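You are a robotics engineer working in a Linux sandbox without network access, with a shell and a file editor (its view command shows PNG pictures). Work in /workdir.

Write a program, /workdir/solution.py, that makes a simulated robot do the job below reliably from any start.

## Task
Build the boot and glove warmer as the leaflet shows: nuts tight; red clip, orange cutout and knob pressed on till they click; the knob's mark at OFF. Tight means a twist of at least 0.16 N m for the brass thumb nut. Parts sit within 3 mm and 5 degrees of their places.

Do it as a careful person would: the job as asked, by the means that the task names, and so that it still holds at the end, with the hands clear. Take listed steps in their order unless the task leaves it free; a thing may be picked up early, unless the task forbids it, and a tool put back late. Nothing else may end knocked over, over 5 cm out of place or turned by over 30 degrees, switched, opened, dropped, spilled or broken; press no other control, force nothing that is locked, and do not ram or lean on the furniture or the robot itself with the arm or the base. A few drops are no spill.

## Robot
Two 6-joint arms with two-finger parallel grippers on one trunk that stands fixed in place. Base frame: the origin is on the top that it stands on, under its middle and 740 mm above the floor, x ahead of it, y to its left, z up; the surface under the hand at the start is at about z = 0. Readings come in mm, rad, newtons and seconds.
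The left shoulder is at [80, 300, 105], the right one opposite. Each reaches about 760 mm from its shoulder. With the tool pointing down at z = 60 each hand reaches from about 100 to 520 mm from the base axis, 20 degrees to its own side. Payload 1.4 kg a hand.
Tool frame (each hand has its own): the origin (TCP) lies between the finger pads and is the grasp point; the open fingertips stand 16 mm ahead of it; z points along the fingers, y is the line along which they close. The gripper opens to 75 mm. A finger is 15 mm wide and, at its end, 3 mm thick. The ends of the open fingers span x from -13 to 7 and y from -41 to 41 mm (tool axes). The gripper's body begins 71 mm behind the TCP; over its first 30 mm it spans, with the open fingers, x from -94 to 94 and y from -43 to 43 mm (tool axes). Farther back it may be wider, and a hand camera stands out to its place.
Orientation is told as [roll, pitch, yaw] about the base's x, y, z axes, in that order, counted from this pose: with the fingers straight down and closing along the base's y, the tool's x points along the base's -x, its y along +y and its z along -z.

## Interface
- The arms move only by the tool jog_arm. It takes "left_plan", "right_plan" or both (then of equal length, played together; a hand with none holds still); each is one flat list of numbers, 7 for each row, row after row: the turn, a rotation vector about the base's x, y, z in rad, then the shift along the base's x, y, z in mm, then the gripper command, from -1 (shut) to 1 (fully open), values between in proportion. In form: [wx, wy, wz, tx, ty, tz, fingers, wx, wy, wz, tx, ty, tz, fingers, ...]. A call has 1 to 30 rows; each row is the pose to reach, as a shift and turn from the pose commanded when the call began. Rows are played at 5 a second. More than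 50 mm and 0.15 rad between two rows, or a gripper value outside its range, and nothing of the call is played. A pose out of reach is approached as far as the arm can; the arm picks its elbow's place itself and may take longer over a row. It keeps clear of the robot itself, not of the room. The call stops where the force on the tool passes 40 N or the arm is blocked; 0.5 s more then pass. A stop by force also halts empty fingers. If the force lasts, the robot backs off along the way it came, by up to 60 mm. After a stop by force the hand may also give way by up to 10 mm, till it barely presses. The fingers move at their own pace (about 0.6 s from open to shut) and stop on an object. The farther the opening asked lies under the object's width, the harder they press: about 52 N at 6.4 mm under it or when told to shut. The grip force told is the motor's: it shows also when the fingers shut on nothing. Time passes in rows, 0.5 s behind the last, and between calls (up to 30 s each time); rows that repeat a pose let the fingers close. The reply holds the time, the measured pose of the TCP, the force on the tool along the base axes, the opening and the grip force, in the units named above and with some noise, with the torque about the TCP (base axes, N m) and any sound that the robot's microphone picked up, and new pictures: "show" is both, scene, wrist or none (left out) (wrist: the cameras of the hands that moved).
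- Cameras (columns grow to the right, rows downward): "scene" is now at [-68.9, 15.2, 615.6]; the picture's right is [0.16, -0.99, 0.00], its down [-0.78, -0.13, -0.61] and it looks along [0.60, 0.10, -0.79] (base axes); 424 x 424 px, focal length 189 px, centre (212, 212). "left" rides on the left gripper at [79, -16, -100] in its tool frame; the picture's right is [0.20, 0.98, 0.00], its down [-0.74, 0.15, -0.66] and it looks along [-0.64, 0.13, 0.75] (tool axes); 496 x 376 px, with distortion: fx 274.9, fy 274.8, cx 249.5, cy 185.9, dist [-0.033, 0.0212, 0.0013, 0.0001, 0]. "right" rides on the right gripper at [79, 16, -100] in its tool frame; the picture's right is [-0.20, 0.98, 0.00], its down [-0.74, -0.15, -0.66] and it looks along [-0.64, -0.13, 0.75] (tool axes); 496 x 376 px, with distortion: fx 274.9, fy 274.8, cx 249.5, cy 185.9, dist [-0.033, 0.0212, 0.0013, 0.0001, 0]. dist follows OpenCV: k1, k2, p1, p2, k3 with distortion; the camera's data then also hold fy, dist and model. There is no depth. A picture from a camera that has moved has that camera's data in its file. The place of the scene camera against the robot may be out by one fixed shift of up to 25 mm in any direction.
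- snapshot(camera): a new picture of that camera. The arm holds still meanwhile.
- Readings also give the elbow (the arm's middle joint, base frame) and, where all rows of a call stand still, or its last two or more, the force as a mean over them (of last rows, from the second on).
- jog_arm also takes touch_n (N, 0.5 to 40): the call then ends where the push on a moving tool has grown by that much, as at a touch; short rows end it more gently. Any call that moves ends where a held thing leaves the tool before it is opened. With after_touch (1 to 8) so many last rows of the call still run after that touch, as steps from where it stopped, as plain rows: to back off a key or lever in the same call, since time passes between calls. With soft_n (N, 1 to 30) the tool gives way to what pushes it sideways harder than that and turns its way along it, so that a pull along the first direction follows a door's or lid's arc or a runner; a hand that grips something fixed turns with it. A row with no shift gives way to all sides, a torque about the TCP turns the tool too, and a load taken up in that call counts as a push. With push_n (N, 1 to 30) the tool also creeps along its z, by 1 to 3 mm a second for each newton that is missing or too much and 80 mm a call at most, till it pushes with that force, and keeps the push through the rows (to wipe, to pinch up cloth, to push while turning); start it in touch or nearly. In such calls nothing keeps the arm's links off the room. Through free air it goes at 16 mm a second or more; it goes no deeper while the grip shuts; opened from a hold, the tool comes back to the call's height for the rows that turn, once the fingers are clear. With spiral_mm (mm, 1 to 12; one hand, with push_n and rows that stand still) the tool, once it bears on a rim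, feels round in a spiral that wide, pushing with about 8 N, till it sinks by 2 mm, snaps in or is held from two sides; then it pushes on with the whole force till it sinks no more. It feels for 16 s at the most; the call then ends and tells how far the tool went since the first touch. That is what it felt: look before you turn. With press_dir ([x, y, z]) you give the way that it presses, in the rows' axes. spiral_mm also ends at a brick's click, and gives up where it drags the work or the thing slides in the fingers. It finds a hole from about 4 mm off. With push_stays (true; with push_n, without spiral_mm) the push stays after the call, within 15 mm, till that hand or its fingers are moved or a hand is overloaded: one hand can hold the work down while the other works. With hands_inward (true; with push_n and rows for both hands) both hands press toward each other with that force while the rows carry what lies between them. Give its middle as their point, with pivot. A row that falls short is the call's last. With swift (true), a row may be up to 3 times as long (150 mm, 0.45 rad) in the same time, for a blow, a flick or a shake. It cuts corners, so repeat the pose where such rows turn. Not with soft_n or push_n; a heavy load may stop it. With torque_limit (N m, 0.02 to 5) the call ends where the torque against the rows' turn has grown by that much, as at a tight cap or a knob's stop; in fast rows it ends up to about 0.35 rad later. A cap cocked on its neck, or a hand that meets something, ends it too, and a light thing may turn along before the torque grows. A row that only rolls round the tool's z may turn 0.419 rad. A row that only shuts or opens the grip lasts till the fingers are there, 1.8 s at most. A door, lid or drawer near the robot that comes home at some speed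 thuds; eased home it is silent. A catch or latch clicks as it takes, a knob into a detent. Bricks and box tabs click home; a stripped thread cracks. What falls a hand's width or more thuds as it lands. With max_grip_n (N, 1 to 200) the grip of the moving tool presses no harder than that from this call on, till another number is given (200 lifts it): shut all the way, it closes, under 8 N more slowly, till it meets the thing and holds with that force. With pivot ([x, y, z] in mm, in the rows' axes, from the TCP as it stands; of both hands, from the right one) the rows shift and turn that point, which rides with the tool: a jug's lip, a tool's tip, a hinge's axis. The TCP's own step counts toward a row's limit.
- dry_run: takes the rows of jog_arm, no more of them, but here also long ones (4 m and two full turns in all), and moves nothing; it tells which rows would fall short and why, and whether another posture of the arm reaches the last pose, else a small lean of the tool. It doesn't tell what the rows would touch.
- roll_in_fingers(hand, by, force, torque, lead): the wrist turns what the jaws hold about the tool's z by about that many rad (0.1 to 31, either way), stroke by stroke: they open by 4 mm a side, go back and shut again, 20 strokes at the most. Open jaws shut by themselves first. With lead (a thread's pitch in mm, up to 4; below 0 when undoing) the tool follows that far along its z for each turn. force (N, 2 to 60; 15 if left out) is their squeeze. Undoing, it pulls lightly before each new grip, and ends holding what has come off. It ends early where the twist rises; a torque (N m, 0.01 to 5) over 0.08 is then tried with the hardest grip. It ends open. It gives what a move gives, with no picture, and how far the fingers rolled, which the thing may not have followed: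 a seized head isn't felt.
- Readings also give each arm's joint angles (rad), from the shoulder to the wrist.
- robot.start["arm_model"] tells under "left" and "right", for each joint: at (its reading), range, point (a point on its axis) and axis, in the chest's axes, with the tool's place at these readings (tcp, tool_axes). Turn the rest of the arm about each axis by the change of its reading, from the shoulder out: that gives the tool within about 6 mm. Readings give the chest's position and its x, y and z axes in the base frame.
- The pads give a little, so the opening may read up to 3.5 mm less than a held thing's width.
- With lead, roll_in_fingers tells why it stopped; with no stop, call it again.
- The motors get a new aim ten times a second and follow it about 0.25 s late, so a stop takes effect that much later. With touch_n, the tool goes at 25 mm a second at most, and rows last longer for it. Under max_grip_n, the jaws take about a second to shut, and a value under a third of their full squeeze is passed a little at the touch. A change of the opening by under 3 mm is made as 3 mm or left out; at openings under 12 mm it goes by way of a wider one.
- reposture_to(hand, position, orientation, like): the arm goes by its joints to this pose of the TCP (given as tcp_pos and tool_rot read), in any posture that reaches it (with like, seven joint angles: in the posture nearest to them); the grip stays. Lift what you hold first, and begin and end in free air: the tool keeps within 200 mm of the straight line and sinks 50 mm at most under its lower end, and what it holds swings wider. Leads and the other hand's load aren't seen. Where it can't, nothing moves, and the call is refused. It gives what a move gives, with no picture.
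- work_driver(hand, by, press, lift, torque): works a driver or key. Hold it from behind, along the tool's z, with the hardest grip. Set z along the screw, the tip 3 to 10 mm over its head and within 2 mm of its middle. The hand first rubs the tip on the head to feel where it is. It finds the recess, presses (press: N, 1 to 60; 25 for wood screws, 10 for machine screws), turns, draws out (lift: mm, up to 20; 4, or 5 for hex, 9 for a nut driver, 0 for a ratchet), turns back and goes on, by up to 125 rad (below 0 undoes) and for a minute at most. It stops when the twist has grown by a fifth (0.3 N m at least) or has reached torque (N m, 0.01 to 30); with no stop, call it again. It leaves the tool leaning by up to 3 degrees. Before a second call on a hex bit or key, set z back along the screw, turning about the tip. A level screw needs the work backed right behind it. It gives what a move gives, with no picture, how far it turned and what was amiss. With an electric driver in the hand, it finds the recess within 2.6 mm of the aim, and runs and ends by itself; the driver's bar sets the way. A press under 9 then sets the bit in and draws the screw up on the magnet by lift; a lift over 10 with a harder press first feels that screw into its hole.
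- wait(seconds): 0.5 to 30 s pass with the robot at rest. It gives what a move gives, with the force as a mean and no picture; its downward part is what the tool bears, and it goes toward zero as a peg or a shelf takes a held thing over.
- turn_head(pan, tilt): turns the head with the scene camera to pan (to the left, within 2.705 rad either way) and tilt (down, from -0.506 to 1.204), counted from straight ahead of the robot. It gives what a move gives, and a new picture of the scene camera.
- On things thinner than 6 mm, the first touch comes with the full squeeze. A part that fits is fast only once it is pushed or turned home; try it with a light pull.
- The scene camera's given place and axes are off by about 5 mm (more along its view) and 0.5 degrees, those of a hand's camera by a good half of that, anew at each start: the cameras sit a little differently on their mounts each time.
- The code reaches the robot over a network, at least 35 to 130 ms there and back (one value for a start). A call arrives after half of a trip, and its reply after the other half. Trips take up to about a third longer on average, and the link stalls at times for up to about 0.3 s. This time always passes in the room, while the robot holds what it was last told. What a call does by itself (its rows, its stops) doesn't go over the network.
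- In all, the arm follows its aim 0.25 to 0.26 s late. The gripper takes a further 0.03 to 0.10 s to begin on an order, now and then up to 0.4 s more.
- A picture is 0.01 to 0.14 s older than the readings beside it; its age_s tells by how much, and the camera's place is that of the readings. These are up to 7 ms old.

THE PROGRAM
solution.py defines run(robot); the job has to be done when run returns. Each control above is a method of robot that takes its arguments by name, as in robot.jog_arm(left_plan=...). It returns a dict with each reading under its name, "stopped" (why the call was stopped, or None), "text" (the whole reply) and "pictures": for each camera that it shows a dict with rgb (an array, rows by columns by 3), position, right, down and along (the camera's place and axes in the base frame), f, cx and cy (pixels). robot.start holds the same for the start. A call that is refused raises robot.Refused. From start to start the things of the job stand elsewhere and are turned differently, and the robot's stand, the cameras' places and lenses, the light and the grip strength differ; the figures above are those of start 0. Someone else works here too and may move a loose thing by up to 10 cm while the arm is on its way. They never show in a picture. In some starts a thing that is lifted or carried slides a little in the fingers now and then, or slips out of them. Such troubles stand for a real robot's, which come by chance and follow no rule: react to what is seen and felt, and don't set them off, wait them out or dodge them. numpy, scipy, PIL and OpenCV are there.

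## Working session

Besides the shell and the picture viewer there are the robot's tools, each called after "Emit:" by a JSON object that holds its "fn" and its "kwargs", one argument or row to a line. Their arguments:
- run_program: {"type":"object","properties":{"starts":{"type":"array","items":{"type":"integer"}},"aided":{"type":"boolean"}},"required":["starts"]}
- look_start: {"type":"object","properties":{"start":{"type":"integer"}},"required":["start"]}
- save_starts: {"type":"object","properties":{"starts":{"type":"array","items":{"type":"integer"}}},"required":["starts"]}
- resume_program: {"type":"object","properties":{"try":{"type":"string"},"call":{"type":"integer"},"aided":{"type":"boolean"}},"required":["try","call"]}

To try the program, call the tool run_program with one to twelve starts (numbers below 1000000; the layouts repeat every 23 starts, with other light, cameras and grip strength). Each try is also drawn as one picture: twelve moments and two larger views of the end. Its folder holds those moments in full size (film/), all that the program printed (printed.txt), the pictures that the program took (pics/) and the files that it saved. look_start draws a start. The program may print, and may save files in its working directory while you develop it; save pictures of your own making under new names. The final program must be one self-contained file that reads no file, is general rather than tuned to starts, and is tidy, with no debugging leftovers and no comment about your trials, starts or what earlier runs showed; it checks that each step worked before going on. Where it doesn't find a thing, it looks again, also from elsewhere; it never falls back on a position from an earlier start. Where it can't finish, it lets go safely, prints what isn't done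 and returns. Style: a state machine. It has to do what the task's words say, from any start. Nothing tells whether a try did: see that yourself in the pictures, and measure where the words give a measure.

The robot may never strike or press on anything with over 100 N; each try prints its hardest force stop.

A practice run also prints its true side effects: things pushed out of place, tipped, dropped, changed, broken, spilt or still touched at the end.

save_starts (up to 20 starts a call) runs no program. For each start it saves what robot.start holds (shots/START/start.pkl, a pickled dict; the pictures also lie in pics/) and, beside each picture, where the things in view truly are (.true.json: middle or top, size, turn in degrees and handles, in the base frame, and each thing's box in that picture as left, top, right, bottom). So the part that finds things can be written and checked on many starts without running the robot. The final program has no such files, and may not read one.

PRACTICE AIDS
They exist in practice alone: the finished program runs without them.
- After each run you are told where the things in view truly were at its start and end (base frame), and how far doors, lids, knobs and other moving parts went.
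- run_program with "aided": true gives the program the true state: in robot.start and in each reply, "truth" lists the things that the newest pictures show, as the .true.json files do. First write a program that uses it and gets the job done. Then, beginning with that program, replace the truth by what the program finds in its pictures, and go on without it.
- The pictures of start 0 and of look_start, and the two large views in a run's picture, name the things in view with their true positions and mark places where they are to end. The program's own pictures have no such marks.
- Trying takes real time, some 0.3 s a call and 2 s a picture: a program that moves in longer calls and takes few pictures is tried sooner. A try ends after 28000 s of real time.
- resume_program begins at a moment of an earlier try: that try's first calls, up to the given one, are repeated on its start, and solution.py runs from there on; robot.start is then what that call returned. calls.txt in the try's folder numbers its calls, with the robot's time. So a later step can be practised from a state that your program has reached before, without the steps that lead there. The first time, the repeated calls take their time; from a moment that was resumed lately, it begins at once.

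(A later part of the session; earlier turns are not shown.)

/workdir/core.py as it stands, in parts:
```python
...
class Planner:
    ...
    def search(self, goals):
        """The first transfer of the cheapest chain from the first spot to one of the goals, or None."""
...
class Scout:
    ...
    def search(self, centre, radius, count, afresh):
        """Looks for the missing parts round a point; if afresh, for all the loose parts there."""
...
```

Emit:
{"fn": "run_program", "kwargs": {
  "starts": [0,1,2,3,4,5,14,17],
  "aided": true
}}

```text
start 0: the program ran to its end; ended at 1166 s after 693 calls; force stops 0; side effects: none; picture: runs/015_start0/film.png
truly, at the start (base frame, mm): white fan wheel middle [446.0, -179.0, 20.0], turned 9.0 degrees; copper heater block middle [455.0, -275.0, 26.0], turned -90.0 degrees; green dust filter middle [455.0, -330.0, 29.0], turned -90.0 degrees; black charcoal filter middle [519.0, -432.0, 23.0], turned -9.0 degrees; black warmer deck middle [261.0, 396.0, 22.0], turned 82.0 degrees; long air pipe middle [478.0, 452.0, 75.0], turned 67.0 degrees; blue boot nozzle middle [408.0, 388.0, 32.0], turned 70.0 degrees; short air pipe middle [496.0, 279.0, 51.0], turned 57.0 degrees; yellow glove nozzle middle [285.0, -285.0, 32.0], turned -90.0 degrees; long air pipe middle [421.0, 293.0, 81.0], turned -12.0 degrees; blue boot nozzle middle [389.0, 174.0, 32.0], turned 180.0 degrees; short air pipe middle [483.0, 45.0, 51.0], turned -63.0 degrees; yellow glove nozzle middle [285.0, -365.0, 32.0], turned -90.0 degrees; red fan clip middle [490.0, -79.0, 12.0], turned 125.0 degrees; orange thermal cutout middle [443.0, -376.0, 14.0], turned -137.0 degrees; brass thumb nut middle [460.0, -443.0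, 8.0], turned 171.0 degrees
truly, at the end (base frame, mm): white fan wheel middle [345.0, 67.0, 36.0], turned 38.0 degrees; copper heater block middle [344.0, 11.0, 32.0], turned -90.0 degrees; green dust filter middle [455.0, -330.0, 29.0], turned -90.0 degrees; black charcoal filter middle [519.0, -432.0, 23.0], turned -9.0 degrees; black warmer deck middle [261.0, 396.0, 22.0], turned 82.0 degrees; long air pipe middle [478.0, 452.0, 75.0], turned 67.0 degrees; blue boot nozzle middle [408.0, 388.0, 32.0], turned 70.0 degrees; short air pipe middle [496.0, 279.0, 51.0], turned 57.0 degrees; yellow glove nozzle middle [285.0, -285.0, 32.0], turned -90.0 degrees; long air pipe middle [421.0, 293.0, 81.0], turned -12.0 degrees; blue boot nozzle middle [389.0, 174.0, 32.0], turned 180.0 degrees; short air pipe middle [483.0, 45.0, 51.0], turned -63.0 degrees; yellow glove nozzle middle [285.0, -365.0, 32.0], turned -90.0 degrees; red fan clip middle [313.0, 197.0, 12.0], turned -120.0 degrees; orange thermal cutout middle [399.0, 10.0, 27.0], turned -79.0 degrees; brass thumb nut middle [460.0, -443.0, 8.0], turned 171.0 degrees

start 1: the program ran to its end; ended at 1956 s after 1009 calls; force stops 0; side effects: none; picture: runs/015_start1/film.png
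truly, at the start (base frame, mm): white fan wheel middle [445.0, 5.0, 20.0], turned -90.0 degrees; copper heater block middle [452.0, -52.0, 26.0], turned 98.0 degrees; green dust filter middle [516.0, -87.0, 23.0], turned -16.0 degrees; black charcoal filter middle [496.0, -155.0, 29.0], turned 100.0 degrees; black warmer deck middle [200.0, 539.0, 22.0], turned 30.0 degrees; blue boot nozzle middle [400.0, 555.0, 32.0], turned -90.0 degrees; short air pipe middle [456.0, 571.0, 51.0], turned -95.0 degrees; yellow glove nozzle middle [285.0, -85.0, 32.0], turned -90.0 degrees; long air pipe middle [594.0, 677.0, 16.0], turned -86.0 degrees; blue boot nozzle middle [412.0, 378.0, 32.0], turned -109.0 degrees; short air pipe middle [480.0, 326.0, 51.0], turned 21.0 degrees; yellow glove nozzle middle [281.0, -186.0, 32.0], turned -37.0 degrees; orange thermal cutout middle [418.0, -265.0, 8.0], turned -47.0 degrees; brass thumb nut middle [375.0, -110.0, 14.0], turned -90.0 degrees; brass thumb nut middle [375.0, -180.0, 14.0], turned -90.0 degrees; white timer knob middle [285.0, 5.0, 16.0], turned -90.0 degrees
truly, at the end (base frame, mm): black warmer deck middle [346.0, 205.0, 82.0], turned -90.0 degrees; long air pipe middle [390.0, 257.0, 147.0], turned -151.0 degrees; blue boot nozzle middle [391.0, 151.0, 232.0], turned -136.0 degrees; short air pipe middle [303.0, 153.0, 117.0], turned -44.0 degrees; yellow glove nozzle middle [304.0, 257.0, 172.0], turned -43.0 degrees; long air pipe middle [389.0, 152.0, 147.0], turned 149.0 degrees; blue boot nozzle middle [392.0, 257.0, 232.0], turned -44.0 degrees; short air pipe middle [304.0, 257.0, 117.0], turned 0.0 degrees; yellow glove nozzle middle [303.0, 152.0, 172.0], turned 34.0 degrees; brass thumb nut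 middle [347.0, 313.0, 80.0], turned -137.0 degrees; brass thumb nut middle [345.0, 97.0, 80.0], turned -117.0 degrees; white timer knob middle [236.0, 206.0, 46.0], turned -83.0 degrees; grey warmer case middle [321.0, 206.0, 47.0], turned -91.0 degrees; brown parts board middle [345.0, 205.0, 11.0], turned -90.0 degrees

start 2: the program ran to its end; ended at 3175 s after 1718 calls; force stops 0; side effects: none; picture: runs/015_start2/film.png
truly, at the start (base frame, mm): white fan wheel middle [445.0, -145.0, 20.0], turned -90.0 degrees; copper heater block middle [332.0, -369.0, 26.0], turned -86.0 degrees; green dust filter middle [455.0, -280.0, 29.0], turned -90.0 degrees; black charcoal filter middle [486.0, -391.0, 23.0], turned 106.0 degrees; black warmer deck middle [235.0, 423.0, 22.0], turned 81.0 degrees; long air pipe middle [496.0, 447.0, 81.0], turned -3.0 degrees; blue boot nozzle middle [402.0, 452.0, 32.0], turned 0.0 degrees; short air pipe middle [411.0, 352.0, 51.0], turned -10.0 degrees; yellow glove nozzle middle [285.0, -235.0, 32.0], turned -90.0 degrees; long air pipe middle [485.0, 330.0, 81.0], turned -131.0 degrees; blue boot nozzle middle [470.0, 240.0, 32.0], turned -79.0 degrees; short air pipe middle [476.0, 167.0, 51.0], turned -32.0 degrees; yellow glove nozzle middle [218.0, -338.0, 32.0], turned 99.0 degrees; red fan clip middle [460.0, -92.0, 12.0], turned 175.0 degrees; brass thumb nut middle [413.0, -393.0, 8.0], turned 85.0 degrees; brass thumb nut middle [413.0, -321.0, 14.0], turned -163.0 degrees
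truly, at the end (base frame, mm): black warmer deck middle [348.0, 56.0, 82.0], turned -90.0 degrees; long air pipe middle [391.0, 5.0, 147.0], turned -71.0 degrees; blue boot nozzle middle [390.0, 109.0, 232.0], turned -57.0 degrees; short air pipe middle [306.0, 108.0, 117.0], turned -107.0 degrees; yellow glove nozzle middle [306.0, 109.0, 172.0], turned -27.0 degrees; long air pipe middle [390.0, 109.0, 147.0], turned -167.0 degrees; blue boot nozzle middle [391.0, 6.0, 232.0], turned -83.0 degrees; short air pipe middle [306.0, 4.0, 117.0], turned -117.0 degrees; yellow glove nozzle middle [307.0, 5.0, 172.0], turned -161.0 degrees; brass thumb nut middle [347.0, 166.0, 80.0], turned 163.0 degrees; brass thumb nut middle [348.0, -50.0, 80.0], turned -149.0 degrees; white timer knob middle [237.0, 57.0, 46.0], turned -93.0 degrees
truly, parts that move: boot dryer key slides from 0 (shut) to 4 (open) mm: -0 at the start, -0 to -0 on the way, -0 at the end

start 3: the program ran to its end; ended at 2331 s after 1404 calls; force stops 0; side effects: none; picture: runs/015_start3/film.png
truly, at the start (base frame, mm): white fan wheel middle [445.0, -95.0, 20.0], turned -90.0 degrees; copper heater block middle [478.0, -163.0, 26.0], turned -94.0 degrees; green dust filter middle [345.0, -355.0, 6.0], turned -61.0 degrees; black charcoal filter middle [473.0, -344.0, 23.0], turned 83.0 degrees; black warmer deck middle [275.0, 395.0, 22.0], turned -90.0 degrees; long air pipe middle [493.0, 412.0, 81.0], turned -55.0 degrees; blue boot nozzle middle [401.0, 436.0, 32.0], turned 139.0 degrees; yellow glove nozzle middle [285.0, -185.0, 32.0], turned -90.0 degrees; long air pipe middle [517.0, 517.0, 75.0], turned -179.0 degrees; blue boot nozzle middle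 [400.0, 335.0, 32.0], turned -90.0 degrees; short air pipe middle [394.0, 273.0, 51.0], turned -77.0 degrees; yellow glove nozzle middle [268.0, -292.0, 32.0], turned -124.0 degrees; orange thermal cutout middle [460.0, -304.0, 14.0], turned 146.0 degrees; brass thumb nut middle [442.0, -229.0, 14.0], turned -4.0 degrees; brass thumb nut middle [349.0, -263.0, 14.0], turned 48.0 degrees; white timer knob middle [285.0, -95.0, 16.0], turned -90.0 degrees
truly, at the end (base frame, mm): black warmer deck middle [347.0, 103.0, 82.0], turned -89.0 degrees; long air pipe middle [389.0, 155.0, 147.0], turned -95.0 degrees; blue boot nozzle middle [389.0, 48.0, 232.0], turned 79.0 degrees; short air pipe middle [305.0, 51.0, 117.0], turned -161.0 degrees; yellow glove nozzle middle [304.0, 154.0, 172.0], turned -15.0 degrees; long air pipe middle [389.0, 50.0, 147.0], turned 120.0 degrees; blue boot nozzle middle [391.0, 153.0, 232.0], turned -122.0 degrees; short air pipe middle [304.0, 155.0, 117.0], turned -100.0 degrees; yellow glove nozzle middle [303.0, 50.0, 172.0], turned -39.0 degrees; brass thumb nut middle [347.0, -4.0, 80.0], turned -49.0 degrees; brass thumb nut middle [346.0, 212.0, 80.0], turned 110.0 degrees; white timer knob middle [236.0, 104.0, 46.0], turned -91.0 degrees; grey warmer case middle [321.0, 104.0, 47.0], turned -90.0 degrees; brown parts board middle [346.0, 105.0, 11.0], turned -90.0 degrees
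truly, parts that move: boot dryer key slides from 0 (shut) to 4 (open) mm: -0 at the start, -0 to -0 on the way, -0 at the end

start 4: the program ran to its end; ended at 1886 s after 1004 calls; force stops 0; side effects: none; picture: runs/015_start4/film.png
truly, at the start (base frame, mm): white fan wheel middle [461.0, -383.0, 20.0], turned -33.0 degrees; copper heater block middle [455.0, -475.0, 26.0], turned -90.0 degrees; green dust filter middle [385.0, -637.0, 23.0], turned -92.0 degrees; black charcoal filter middle [455.0, -585.0, 29.0], turned -90.0 degrees; black warmer deck middle [210.0, 74.0, 22.0], turned 160.0 degrees; long air pipe middle [436.0, 330.0, 15.0], turned 177.0 degrees; blue boot nozzle middle [392.0, 135.0, 32.0], turned -2.0 degrees; short air pipe middle [519.0, 218.0, 45.0], turned -161.0 degrees; yellow glove nozzle middle [285.0, -485.0, 32.0], turned -90.0 degrees; long air pipe middle [486.0, 167.0, 81.0], turned -82.0 degrees; blue boot nozzle middle [405.0, 3.0, 32.0], turned 95.0 degrees; short air pipe middle [476.0, -146.0, 51.0], turned 160.0 degrees; yellow glove nozzle middle [285.0, -565.0, 32.0], turned -90.0 degrees; orange thermal cutout middle [455.0, -553.0, 14.0], turned 130.0 degrees; brass thumb nut middle [485.0, -630.0, 11.0], turned -147.0 degrees; brass thumb nut middle [351.0, -573.0, 14.0], turned 117.0 degrees
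truly, at the end (base frame, mm): black warmer deck middle [343.0, -194.0, 82.0], turned -91.0 degrees; long air pipe middle [386.0, -247.0, 147.0], turned -107.0 degrees; blue boot nozzle middle [388.0, -246.0, 232.0], turned -38.0 degrees; short air pipe middle [300.0, -246.0, 117.0], turned -45.0 degrees; yellow glove nozzle middle [301.0, -142.0, 172.0], turned -18.0 degrees; long air pipe middle [385.0, -143.0, 147.0], turned -142.0 degrees; blue boot nozzle middle [386.0, -142.0, 232.0], turned 115.0 degrees; short air pipe middle [301.0, -142.0, 117.0], turned 163.0 degrees; yellow glove nozzle middle [300.0, -246.0, 172.0], turned -22.0 degrees; brass thumb nut middle [345.0, -87.0, 80.0], turned 132.0 degrees; white timer knob middle [234.0, -194.0, 46.0], turned -84.0 degrees; grey warmer case middle [319.0, -195.0, 47.0], turned -91.0 degrees; brown parts board middle [345.0, -195.0, 11.0], turned -90.0 degrees

start 5: the program ran to its end; ended at 1942 s after 1077 calls; force stops 0; side effects: none; picture: runs/015_start5/film.png
truly, at the start (base frame, mm): white fan wheel middle [450.0, -11.0, 20.0], turned -127.0 degrees; copper heater block middle [455.0, -75.0, 26.0], turned -90.0 degrees; green dust filter middle [496.0, -149.0, 29.0], turned 124.0 degrees; black charcoal filter middle [474.0, -216.0, 29.0], turned 106.0 degrees; black warmer deck middle [239.0, 502.0, 22.0], turned 67.0 degrees; long air pipe middle [574.0, 699.0, 15.0], turned 133.0 degrees; blue boot nozzle middle [515.0, 493.0, 29.0], turned 97.0 degrees; yellow glove nozzle middle [285.0, -85.0, 32.0], turned -90.0 degrees; long air pipe middle [444.0, 441.0, 81.0], turned 119.0 degrees; blue boot nozzle middle [472.0, 208.0, 32.0], turned 30.0 degrees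; short air pipe middle [397.0, 381.0, 51.0], turned 133.0 degrees; yellow glove nozzle middle [230.0, -190.0, 32.0], turned 82.0 degrees; brass thumb nut middle [375.0, -110.0, 14.0], turned -90.0 degrees; brass thumb nut middle [406.0, -205.0, 14.0], turned -153.0 degrees; white timer knob middle [296.0, -154.0, 16.0], turned 8.0 degrees; grey warmer case middle [320.0, 205.0, 47.0], turned -90.0 degrees
truly, at the end (base frame, mm): black warmer deck middle [345.0, 204.0, 82.0], turned -90.0 degrees; long air pipe middle [387.0, 152.0, 147.0], turned -72.0 degrees; blue boot nozzle middle [388.0, 257.0, 232.0], turned 99.0 degrees; short air pipe middle [303.0, 153.0, 117.0], turned 78.0 degrees; yellow glove nozzle middle [304.0, 256.0, 172.0], turned -41.0 degrees; long air pipe middle [388.0, 256.0, 147.0], turned 98.0 degrees; blue boot nozzle middle [388.0, 152.0, 232.0], turned 91.0 degrees; short air pipe middle [304.0, 256.0, 117.0], turned 150.0 degrees; yellow glove nozzle middle [303.0, 154.0, 172.0], turned 83.0 degrees; brass thumb nut middle [345.0, 313.0, 80.0], turned -122.0 degrees; brass thumb nut middle [345.0, 97.0, 80.0], turned 174.0 degrees; white timer knob middle [235.0, 206.0, 46.0], turned -83.0 degrees; grey warmer case middle [320.0, 205.0, 47.0], turned -90.0 degrees; brown parts board middle [345.0, 205.0, 11.0], turned -90.0 degrees
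truly, parts that move: boot dryer key slides from 0 (shut) to 4 (open) mm: -0 at the start, -0 to -0 on the way, -0 at the end

start 14: the program ran to its end; ended at 298 s after 137 calls; force stops 0; side effects: none; picture: runs/015_start14/film.png
truly, at the start (base frame, mm): white fan wheel middle [395.0, -45.0, 20.0], turned -90.0 degrees; copper heater block middle [441.0, -127.0, 26.0], turned 29.0 degrees; green dust filter middle [289.0, -295.0, 23.0], turned -100.0 degrees; black charcoal filter middle [483.0, -251.0, 11.0], turned 26.0 degrees; black warmer deck middle [173.0, 522.0, 22.0], turned -68.0 degrees; blue boot nozzle middle [471.0, 466.0, 26.0], turned -58.0 degrees; yellow glove nozzle middle [235.0, -135.0, 32.0], turned -90.0 degrees; long air pipe middle [348.0, 450.0, 81.0], turned -39.0 degrees; blue boot nozzle middle [350.0, 385.0, 32.0], turned -90.0 degrees; short air pipe middle [434.0, 314.0, 51.0], turned -114.0 degrees; yellow glove nozzle middle [261.0, -232.0, 32.0], turned -90.0 degrees; orange thermal cutout middle [386.0, -179.0, 14.0], turned 60.0 degrees; brass thumb nut middle [325.0, -160.0, 14.0], turned -90.0 degrees; brass thumb nut middle [366.0, -286.0, 8.0], turned 127.0 degrees; white timer knob middle [163.0, -242.0, 16.0], turned 17.0 degrees; brown parts board middle [295.0, 155.0, 11.0], turned -90.0 degrees
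truly, at the end (base frame, mm): white fan wheel middle [395.0, -45.0, 20.0], turned -90.0 degrees; copper heater block middle [441.0, -127.0, 26.0], turned 29.0 degrees; green dust filter middle [289.0, -295.0, 23.0], turned -100.0 degrees; black charcoal filter middle [484.0, -252.0, 11.0], turned 1.0 degrees; black warmer deck middle [173.0, 522.0, 22.0], turned -68.0 degrees; long air pipe middle [407.0, 596.0, 75.0], turned 95.0 degrees; blue boot nozzle middle [471.0, 466.0, 26.0], turned -58.0 degrees; short air pipe middle [339.0, 565.0, 51.0], turned 171.0 degrees; long air pipe middle [348.0, 450.0, 81.0], turned -39.0 degrees; blue boot nozzle middle [350.0, 385.0, 32.0], turned -90.0 degrees; short air pipe middle [434.0, 314.0, 51.0], turned -114.0 degrees; yellow glove nozzle middle [261.0, -232.0, 32.0], turned -90.0 degrees; red fan clip middle [431.0, 68.0, 12.0], turned 157.0 degrees; orange thermal cutout middle [165.0, -22.0, 21.0], turned -117.0 degrees; brass thumb nut middle [325.0, -160.0, 14.0], turned -90.0 degrees; brass thumb nut middle [366.0, -286.0, 8.0], turned 127.0 degrees

start 17: the program ran to its end; ended at 1936 s after 1149 calls; force stops 0; side effects: none; picture: runs/015_start17/film.png
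truly, at the start (base frame, mm): white fan wheel middle [445.0, 5.0, 20.0], turned -90.0 degrees; copper heater block middle [441.0, -86.0, 26.0], turned -70.0 degrees; green dust filter middle [535.0, -118.0, 6.0], turned -91.0 degrees; black charcoal filter middle [532.0, -209.0, 8.0], turned -1.0 degrees; black warmer deck middle [211.0, 571.0, 22.0], turned -107.0 degrees; long air pipe middle [490.0, 653.0, 75.0], turned -152.0 degrees; blue boot nozzle middle [394.0, 469.0, 32.0], turned -163.0 degrees; short air pipe middle [513.0, 538.0, 45.0], turned 168.0 degrees; yellow glove nozzle middle [308.0, -190.0, 32.0], turned 143.0 degrees; long air pipe middle [465.0, 525.0, 81.0], turned -90.0 degrees; blue boot nozzle middle [407.0, 388.0, 32.0], turned -86.0 degrees; short air pipe middle [466.0, 194.0, 51.0], turned 106.0 degrees; yellow glove nozzle middle [205.0, -176.0, 32.0], turned -66.0 degrees; orange thermal cutout middle [375.0, -45.0, 21.0], turned -90.0 degrees; brass thumb nut middle [375.0, -110.0, 14.0], turned -90.0 degrees; brass thumb nut middle [363.0, -193.0, 14.0], turned 6.0 degrees
truly, at the end (base frame, mm): black warmer deck middle [347.0, 205.0, 82.0], turned -91.0 degrees; long air pipe middle [391.0, 152.0, 147.0], turned -166.0 degrees; blue boot nozzle middle [390.0, 256.0, 232.0], turned 176.0 degrees; short air pipe middle [304.0, 154.0, 117.0], turned -36.0 degrees; yellow glove nozzle middle [304.0, 154.0, 172.0], turned 133.0 degrees; long air pipe middle [389.0, 256.0, 147.0], turned -124.0 degrees; blue boot nozzle middle [395.0, 152.0, 232.0], turned -76.0 degrees; short air pipe middle [305.0, 258.0, 117.0], turned 104.0 degrees; yellow glove nozzle middle [303.0, 259.0, 172.0], turned -6.0 degrees; brass thumb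 nut middle [349.0, 313.0, 80.0], turned 117.0 degrees; brass thumb nut middle [345.0, 97.0, 80.0], turned 131.0 degrees; white timer knob middle [237.0, 207.0, 46.0], turned -84.0 degrees; grey warmer case middle [322.0, 206.0, 47.0], turned -91.0 degrees; brown parts board middle [345.0, 205.0, 11.0], turned -90.0 degrees
```

```bash
cd /workdir && cat > dg.py <<'E'
"""digest of logs: dg.py run [starts]"""
import sys,glob,re,os
run=sys.argv[1]
for d in sorted(glob.glob(f'/workdir/runs/{run}_start*'),key=lambda d:int(d.split('start')[1])):
    s=d.split('start')[1]
    if sys.argv[2:] and s not in sys.argv[2:]: continue
    t=0;out=[];seek=0;call=0
    for l in open(d+'/log.txt'):
        m=re.match(r' *(\d+) ',l)
        if m: t=m.group(1)
        m=re.search(r'call (\d+)',l)
        if m: call=m.group(1)
        l=l.strip()
        if ' seek ' in l: seek+=1
        if l.startswith('Fitted'): out.append(l.split()[-1][:3]+(f'({seek})' if seek>1 else ''));seek=0
        elif l.startswith('Setback'): out.append(f'\n   {t}s c{call} '+l[9:120]+' |')
        elif ' found ' in l and 'views []' not in l or ' found ' in l and len(out): out.append('{'+l.split(' found ')[1][:90]+'}')
        elif 'Error' in l or ' end;' in l or l.startswith('Not done'): out.append('\n   '+l[:150])
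    print(f'{s}:',' '.join(out))
E
python3 dg.py 015
```

```text
0: cut whe hea 
   377s c178 the red clip didn't click | 
   410s c195 the red clip didn't click | 
   434s c221 the red clip isn't where it was | {6 views [('red clip', array([-193.,   -3.,    6.]))]} 
   533s c251 the red clip didn't click | 
   568s c273 the red clip didn't click | 
   618s c306 the red clip didn't click | 
   651s c323 the red clip didn't click | 
   684s c342 the red clip didn't click | 
   954s c544 the red clip didn't click | 
   983s c562 the red clip didn't click | 
   1014s c579 the red clip didn't click | 
   1119s c651 the red clip didn't click | 
   1148s c667 the red clip didn't click | 
   1166 end; cpu 166 real 1727
1: cut whe hea cli fil fil dec kno nut nut pip 
   1353s c662 the short pipe didn't find its seat | 
   1448s c701 the short pipe didn't find its seat | 
   1568s c754 the short pipe didn't find its seat | pip(51) pip pip noz noz noz noz 
   1956 end; cpu 145 real 3510
2: 
   184s c67 the orange cutout isn't where it was | {3 views [('orange cutout', array([ 267., -304.,    8.]))]} cut whe hea cli(2) fil fil dec kno 
   657s c335 the thumb nut isn't where it was | {3 views [('thumb nut', array([ 3., 93., 87.]))]} nut(2) 
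   1096s c576 the thumb nut isn't where it was | {4 views [('thumb nut', array([18., 71., 87.]))]} 
   1176s c614 the thumb nut isn't where it was | {5 views [('thumb nut', array([-40., -52.,  95.]))]} 
   1224s c634 the thumb nut has moved | {10 views [('thumb nut', array([  -1., -118.,   93.]))]} 
   1282s c664 the thumb nut has moved | 
   1295s c667 the grasp on the thumb nut failed | 
   1300s c675 the thumb nut has moved | {9 views [('yellow nozzle', array([ -61., -292.,   32.]))]} {22 views [('long pipe', array([151., 393.,  81.])), ('long pipe', array([140., 275.,  81.]} {24 views []} 
   1632s c812 the grasp on the thumb nut failed | 
   1638s c822 the thumb nut isn't where it was | {5 views []} {10 views [('thumb nut', array([-38., -54.,  95.]))]} 
   1743s c865 the grasp on the thumb nut failed | {10 views [('thumb nut', array([-42., -53.,  95.]))]} 
   1818s c900 the grasp on the thumb nut failed | 
   1832s c911 the grasp on the thumb nut failed | 
   1844s c920 the grasp on the thumb nut failed | {10 views [('thumb nut', array([   6., -120.,   91.]))]} nut(2) pip 
   2716s c1428 the short pipe didn't find its seat | 
   2812s c1466 the short pipe didn't find its seat | pip(29) pip pip noz noz noz noz 
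   3175 end; cpu 272 real 5023
3: 
   311s c123 the orange cutout didn't click | cut(3) whe 
   409s c203 the heater has moved | 
   412s c207 the heater has moved | hea cli 
   559s c287 the dust filter has moved | fil fil 
   664s c349 the left arm was stopped: stopped in row 5 (left hand): the held thing left the tool; the commanded pose is now | {3 views [('deck', array([-71., 290.,  22.]))]} dec kno 
   1018s c438 the left arm was stopped: stopped in row 1 (left hand): the held thing left the tool; the commanded pose is now | nut nut pip(8) pip pip(9) pip noz noz noz noz 
   2331 end; cpu 216 real 4329
4: cut whe hea cli(2) fil fil dec kno nut nut pip 
   1463s c731 the short pipe didn't find its seat | pip(23) 
   1566s c820 the long pipe is held awkwardly | pip 
   1641s c859 the long pipe has moved | pip noz noz noz noz 
   1886 end; cpu 162 real 3222
5: cut whe hea cli(2) fil fil(3) dec 
   502s c266 the knob has moved | kno(2) nut nut 
   1394s c736 the short pipe didn't find its seat | 
   1489s c774 the short pipe didn't find its seat | pip(29) pip pip pip noz noz(2) noz noz 
   1942 end; cpu 143 real 3358
14: 
   296s c116 the right arm was stopped: out of reach | 
   296s c116 it found no way there; nothing moved | 
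   296s c116 it found no way there; nothing moved | 
   296s c116 it found no way there; nothing moved | 
   296s c116 it found no way there; nothing moved | 
   296s c116 it found no way there; nothing moved | 
   296s c116 it found no way there; nothing moved | 
   296s c116 it found no way there; nothing moved | 
   296s c116 it found no way there; nothing moved | 
   296s c116 it found no way there; nothing moved | 
   296s c116 it found no way there; nothing moved | 
   296s c116 it found no way there; nothing moved | 
   296s c116 it found no way there; nothing moved | 
   296s c116 it found no way there; nothing moved | 
   296s c116 it found no way there; nothing moved | 
   296s c116 it found no way there; nothing moved | 
   296 end; cpu 76 real 382
17: cut whe hea cli(2) 
   383s c192 the dust filter has moved | fil fil dec kno nut nut pip 
   1482s c894 the short pipe has moved | 
   1488s c897 the short pipe has moved | pip(12) pip pip noz noz noz noz 
   1936 end; cpu 157 real 3380
```

```bash
cd /workdir && ls && wc -l src/*.py && cat build.py && cat wrap.py && cat harness.py
```

```text
__pycache__
all3.sh
build.py
c1.py
c2.py
c3.py
c4.py
c5.py
c6.py
cams5.pkl
ck
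cols.pkl
core.py
d1.py
d2.py
d3.py
d4.py
d5.py
d6.py
data.py
dev.py
dg.py
e1.py
e2.py
e3.py
e4.py
e5.py
ed.py
errfit.py
f1.py
fake.py
fitgeo.py
geo.py
harness.py
kin.py
kin0.py
mk.py
mont.py
old.py
ortho.py
p1.py
p2.py
p3.py
pics
runs
sfm.py
shots
solution.py
src
start0
t1.py
t2.py
t3.py
t4.py
t5.py
t6.py
t7.py
tab.py
v
v6.pkl
vw.py
wrap.py
   177 src/a_head.py
    47 src/a_hue.py
   227 src/b_solid.py
   229 src/c_models.py
   321 src/d_view.py
   299 src/e_detect.py
   211 src/f_bench.py
   185 src/g_plan.py
   194 src/h_rig.py
   390 src/j_hands.py
   267 src/k_job.py
  2547 total
import glob,sys
src=''.join(open(f).read() for f in sorted(glob.glob('/workdir/src/*.py')))
open('/workdir/core.py','w').write(src+'\n\ndef dbg(*a): pass\ndef keep(*a): pass\ndef trace(*a): pass\n')
if len(sys.argv)>1 and sys.argv[1]=='final':
    open('/workdir/solution.py','w').write(''.join(l for l in src.splitlines(True) if not l.rstrip().endswith('#DEV')))
import sys,os
os.environ['OPENBLAS_NUM_THREADS']='1'
sys.path.insert(0,'/workdir')
from harness import *
def run(robot):
    job,state=session(robot,skip=True)
    drive(job,state)
"""Development only: records the calls and the views of a try, and checkpoints."""
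import pickle,time,os,re,sys,glob,traceback,numpy as np,cv2
import core
from core import *
np.set_printoptions(precision=1,suppress=True,linewidth=190)
cv2.setNumThreads(1)
class Tap:
    def __init__(s,robot): s._r=robot;s.fresh=None;s.start=robot.start;s.Refused=robot.Refused;s.n=0;s.truth={};s.note(robot.start);s.clock=0;s.last=None
    def note(s,r):
        for t in r.get('truth') or []:
            old=s.truth.setdefault(t['name'],[])
            old[:]=[o for o in old if np.linalg.norm(np.subtract(o['centre'],t['centre']))>12]+[t]
        if r.get('truth'): s.fresh=r['truth']
    def __getattr__(s,n):
        def f(**k):
            r=getattr(s._r,n)(**k);s.note(r);s.n+=1;s.clock=r.get('clock',s.clock);s.last=r;return r
        return f
def slim(v): return dict(rgb=v.rgb,f=v.focal[0],fy=v.focal[1],cx=v.centre[0],cy=v.centre[1],dist=v.lens,camera=v.camera,hand=v.hand,q=v.q,drift=v.drift,tool=v.tool,opening=v.opening,support=v.sighting.support,count=v.sighting.count)
NAMED={**{'K'+k.name:k for k in KIT},**{f'S{i}':s for i,s in enumerate(STEPS)}}
IDS={id(v):k for k,v in NAMED.items()}
class Pk(pickle.Pickler):
    def persistent_id(s,o): return 'robot' if isinstance(o,Tap) else IDS.get(id(o))
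def save(o,f):
    with open(f,'wb') as h: Pk(h).dump(o)
def restore(f,robot=None):
    with open(f,'rb') as h:
        u=pickle.Unpickler(h);u.persistent_load=lambda k: robot if k=='robot' else NAMED[k];return u.load()
def deg(g): return np.r_[np.degrees(g[:3]),g[3:]]
def sounds(t): return re.findall(r'[^\n]*(?:sound|hear|click|thud)[^\n]*',t)
def tilt(T): return np.degrees(np.arccos(np.clip(-T[2,2],-1,1)))
Plan.__repr__=lambda p:f'{p.part.kind.name} {p.arm.hand} c{p.cost:.1f} w{p.width:.0f} t{tilt(p.source.T@p.grasp):.0f}>{tilt(p.target.T@p.grasp):.0f} {at(p.source.T).round()}>{at(p.target.T).round()} hold{at(inv(p.grasp)).round()}'
def remarks(r): return [l for l in r['text'].splitlines() if not re.match('left_|right_|clock|chest|head |truth',l)]
core.deg,core.sounds,core.remarks=deg,sounds,remarks
TAP=[None]
def dbg(*a): print(f'{TAP[0].clock:5.0f}',*a)
def keep(view,rig):
    t=TAP[0];d=slim(view);d['parts']=[(p.kind.name,p.T) for p in rig.bench.parts];arm=[a for a in rig.arms if a.hand==view.hand][0]
    d['held']=arm.part and (rig.bench.parts.index(arm.part),arm.hold);d['truth']=getattr(t,'fresh',None);d['leaflet']=rig.bench.leaflet
    d['rgb']=cv2.imencode('.png',d['rgb'])[1];os.makedirs('views',exist_ok=True);pickle.dump(d,open(f'views/{t.n}.pkl','wb'))
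    d['case']=rig.bench.case
    if rig.bench.parts: dbg(f'  [view {t.n}]')
def trace(arm,rows,options):
    with open('trace.pkl','ab') as h: pickle.dump((TAP[0].n,sys._getframe(2).f_code.co_name,arm.hand,arm.aim,rows,arm.q,arm.bias,arm.part and arm.part.kind.name,arm.force),h)
def start_no(): return int(re.search(r'start(\d+)',os.getcwd()).group(1))
def session(robot,resume=None,skip=False):
    """Gives (job,state). resume: checkpoint file; skip: take the survey's result from an earlier try."""
    sys.stdout=open('log.txt','w',buffering=1)
    robot=TAP[0]=Tap(robot);core.dbg,core.keep,core.trace=dbg,keep,trace
    if resume:
        job,name,robot.n=restore(resume,robot);return job,getattr(job,name)
    job=Job(robot)
    f=f'/workdir/ck/{start_no()}.pkl'
    if skip and os.path.exists(f):
        old=restore(f,robot)[0];job.begin();c=job.rig.cal;o=old.rig.cal
        c.values,c.covariance,c.sightings,c.prior=o.values,o.covariance,o.sightings,o.prior
        job.bench.parts,job.bench.leaflet,job.bench.unseen=old.bench.parts,old.bench.leaflet,None;job.searches=2
        for a in job.rig.arms: job.rig.park(a)
        return job,job.choose
    return job,job.begin
def drive(job,state,until=lambda job:False):
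    robot=TAP[0];t=time.time()
    try:
        while state:
            name=state.__name__
            if name in('choose','deliver','turn'):
                save((job,name,robot.n),f'ck{robot.n}.pkl');dbg('==',name,'call',robot.n)
                if name=='choose' and until(job): break
            if hasattr(job,'advance'): state=job.advance(state)
            else: state=state()
            if name=='survey' and state.__name__=='choose': os.makedirs('/workdir/ck',exist_ok=True);save((job,'choose',robot.n),f'/workdir/ck/{start_no()}.pkl')
    except Exception: traceback.print_exc(file=sys.stdout)
    dbg('end; cpu',round(time.process_time()),'real',round(time.time()-t))
def fitted(job): return len(STEPS)-len(job.to_do)
```

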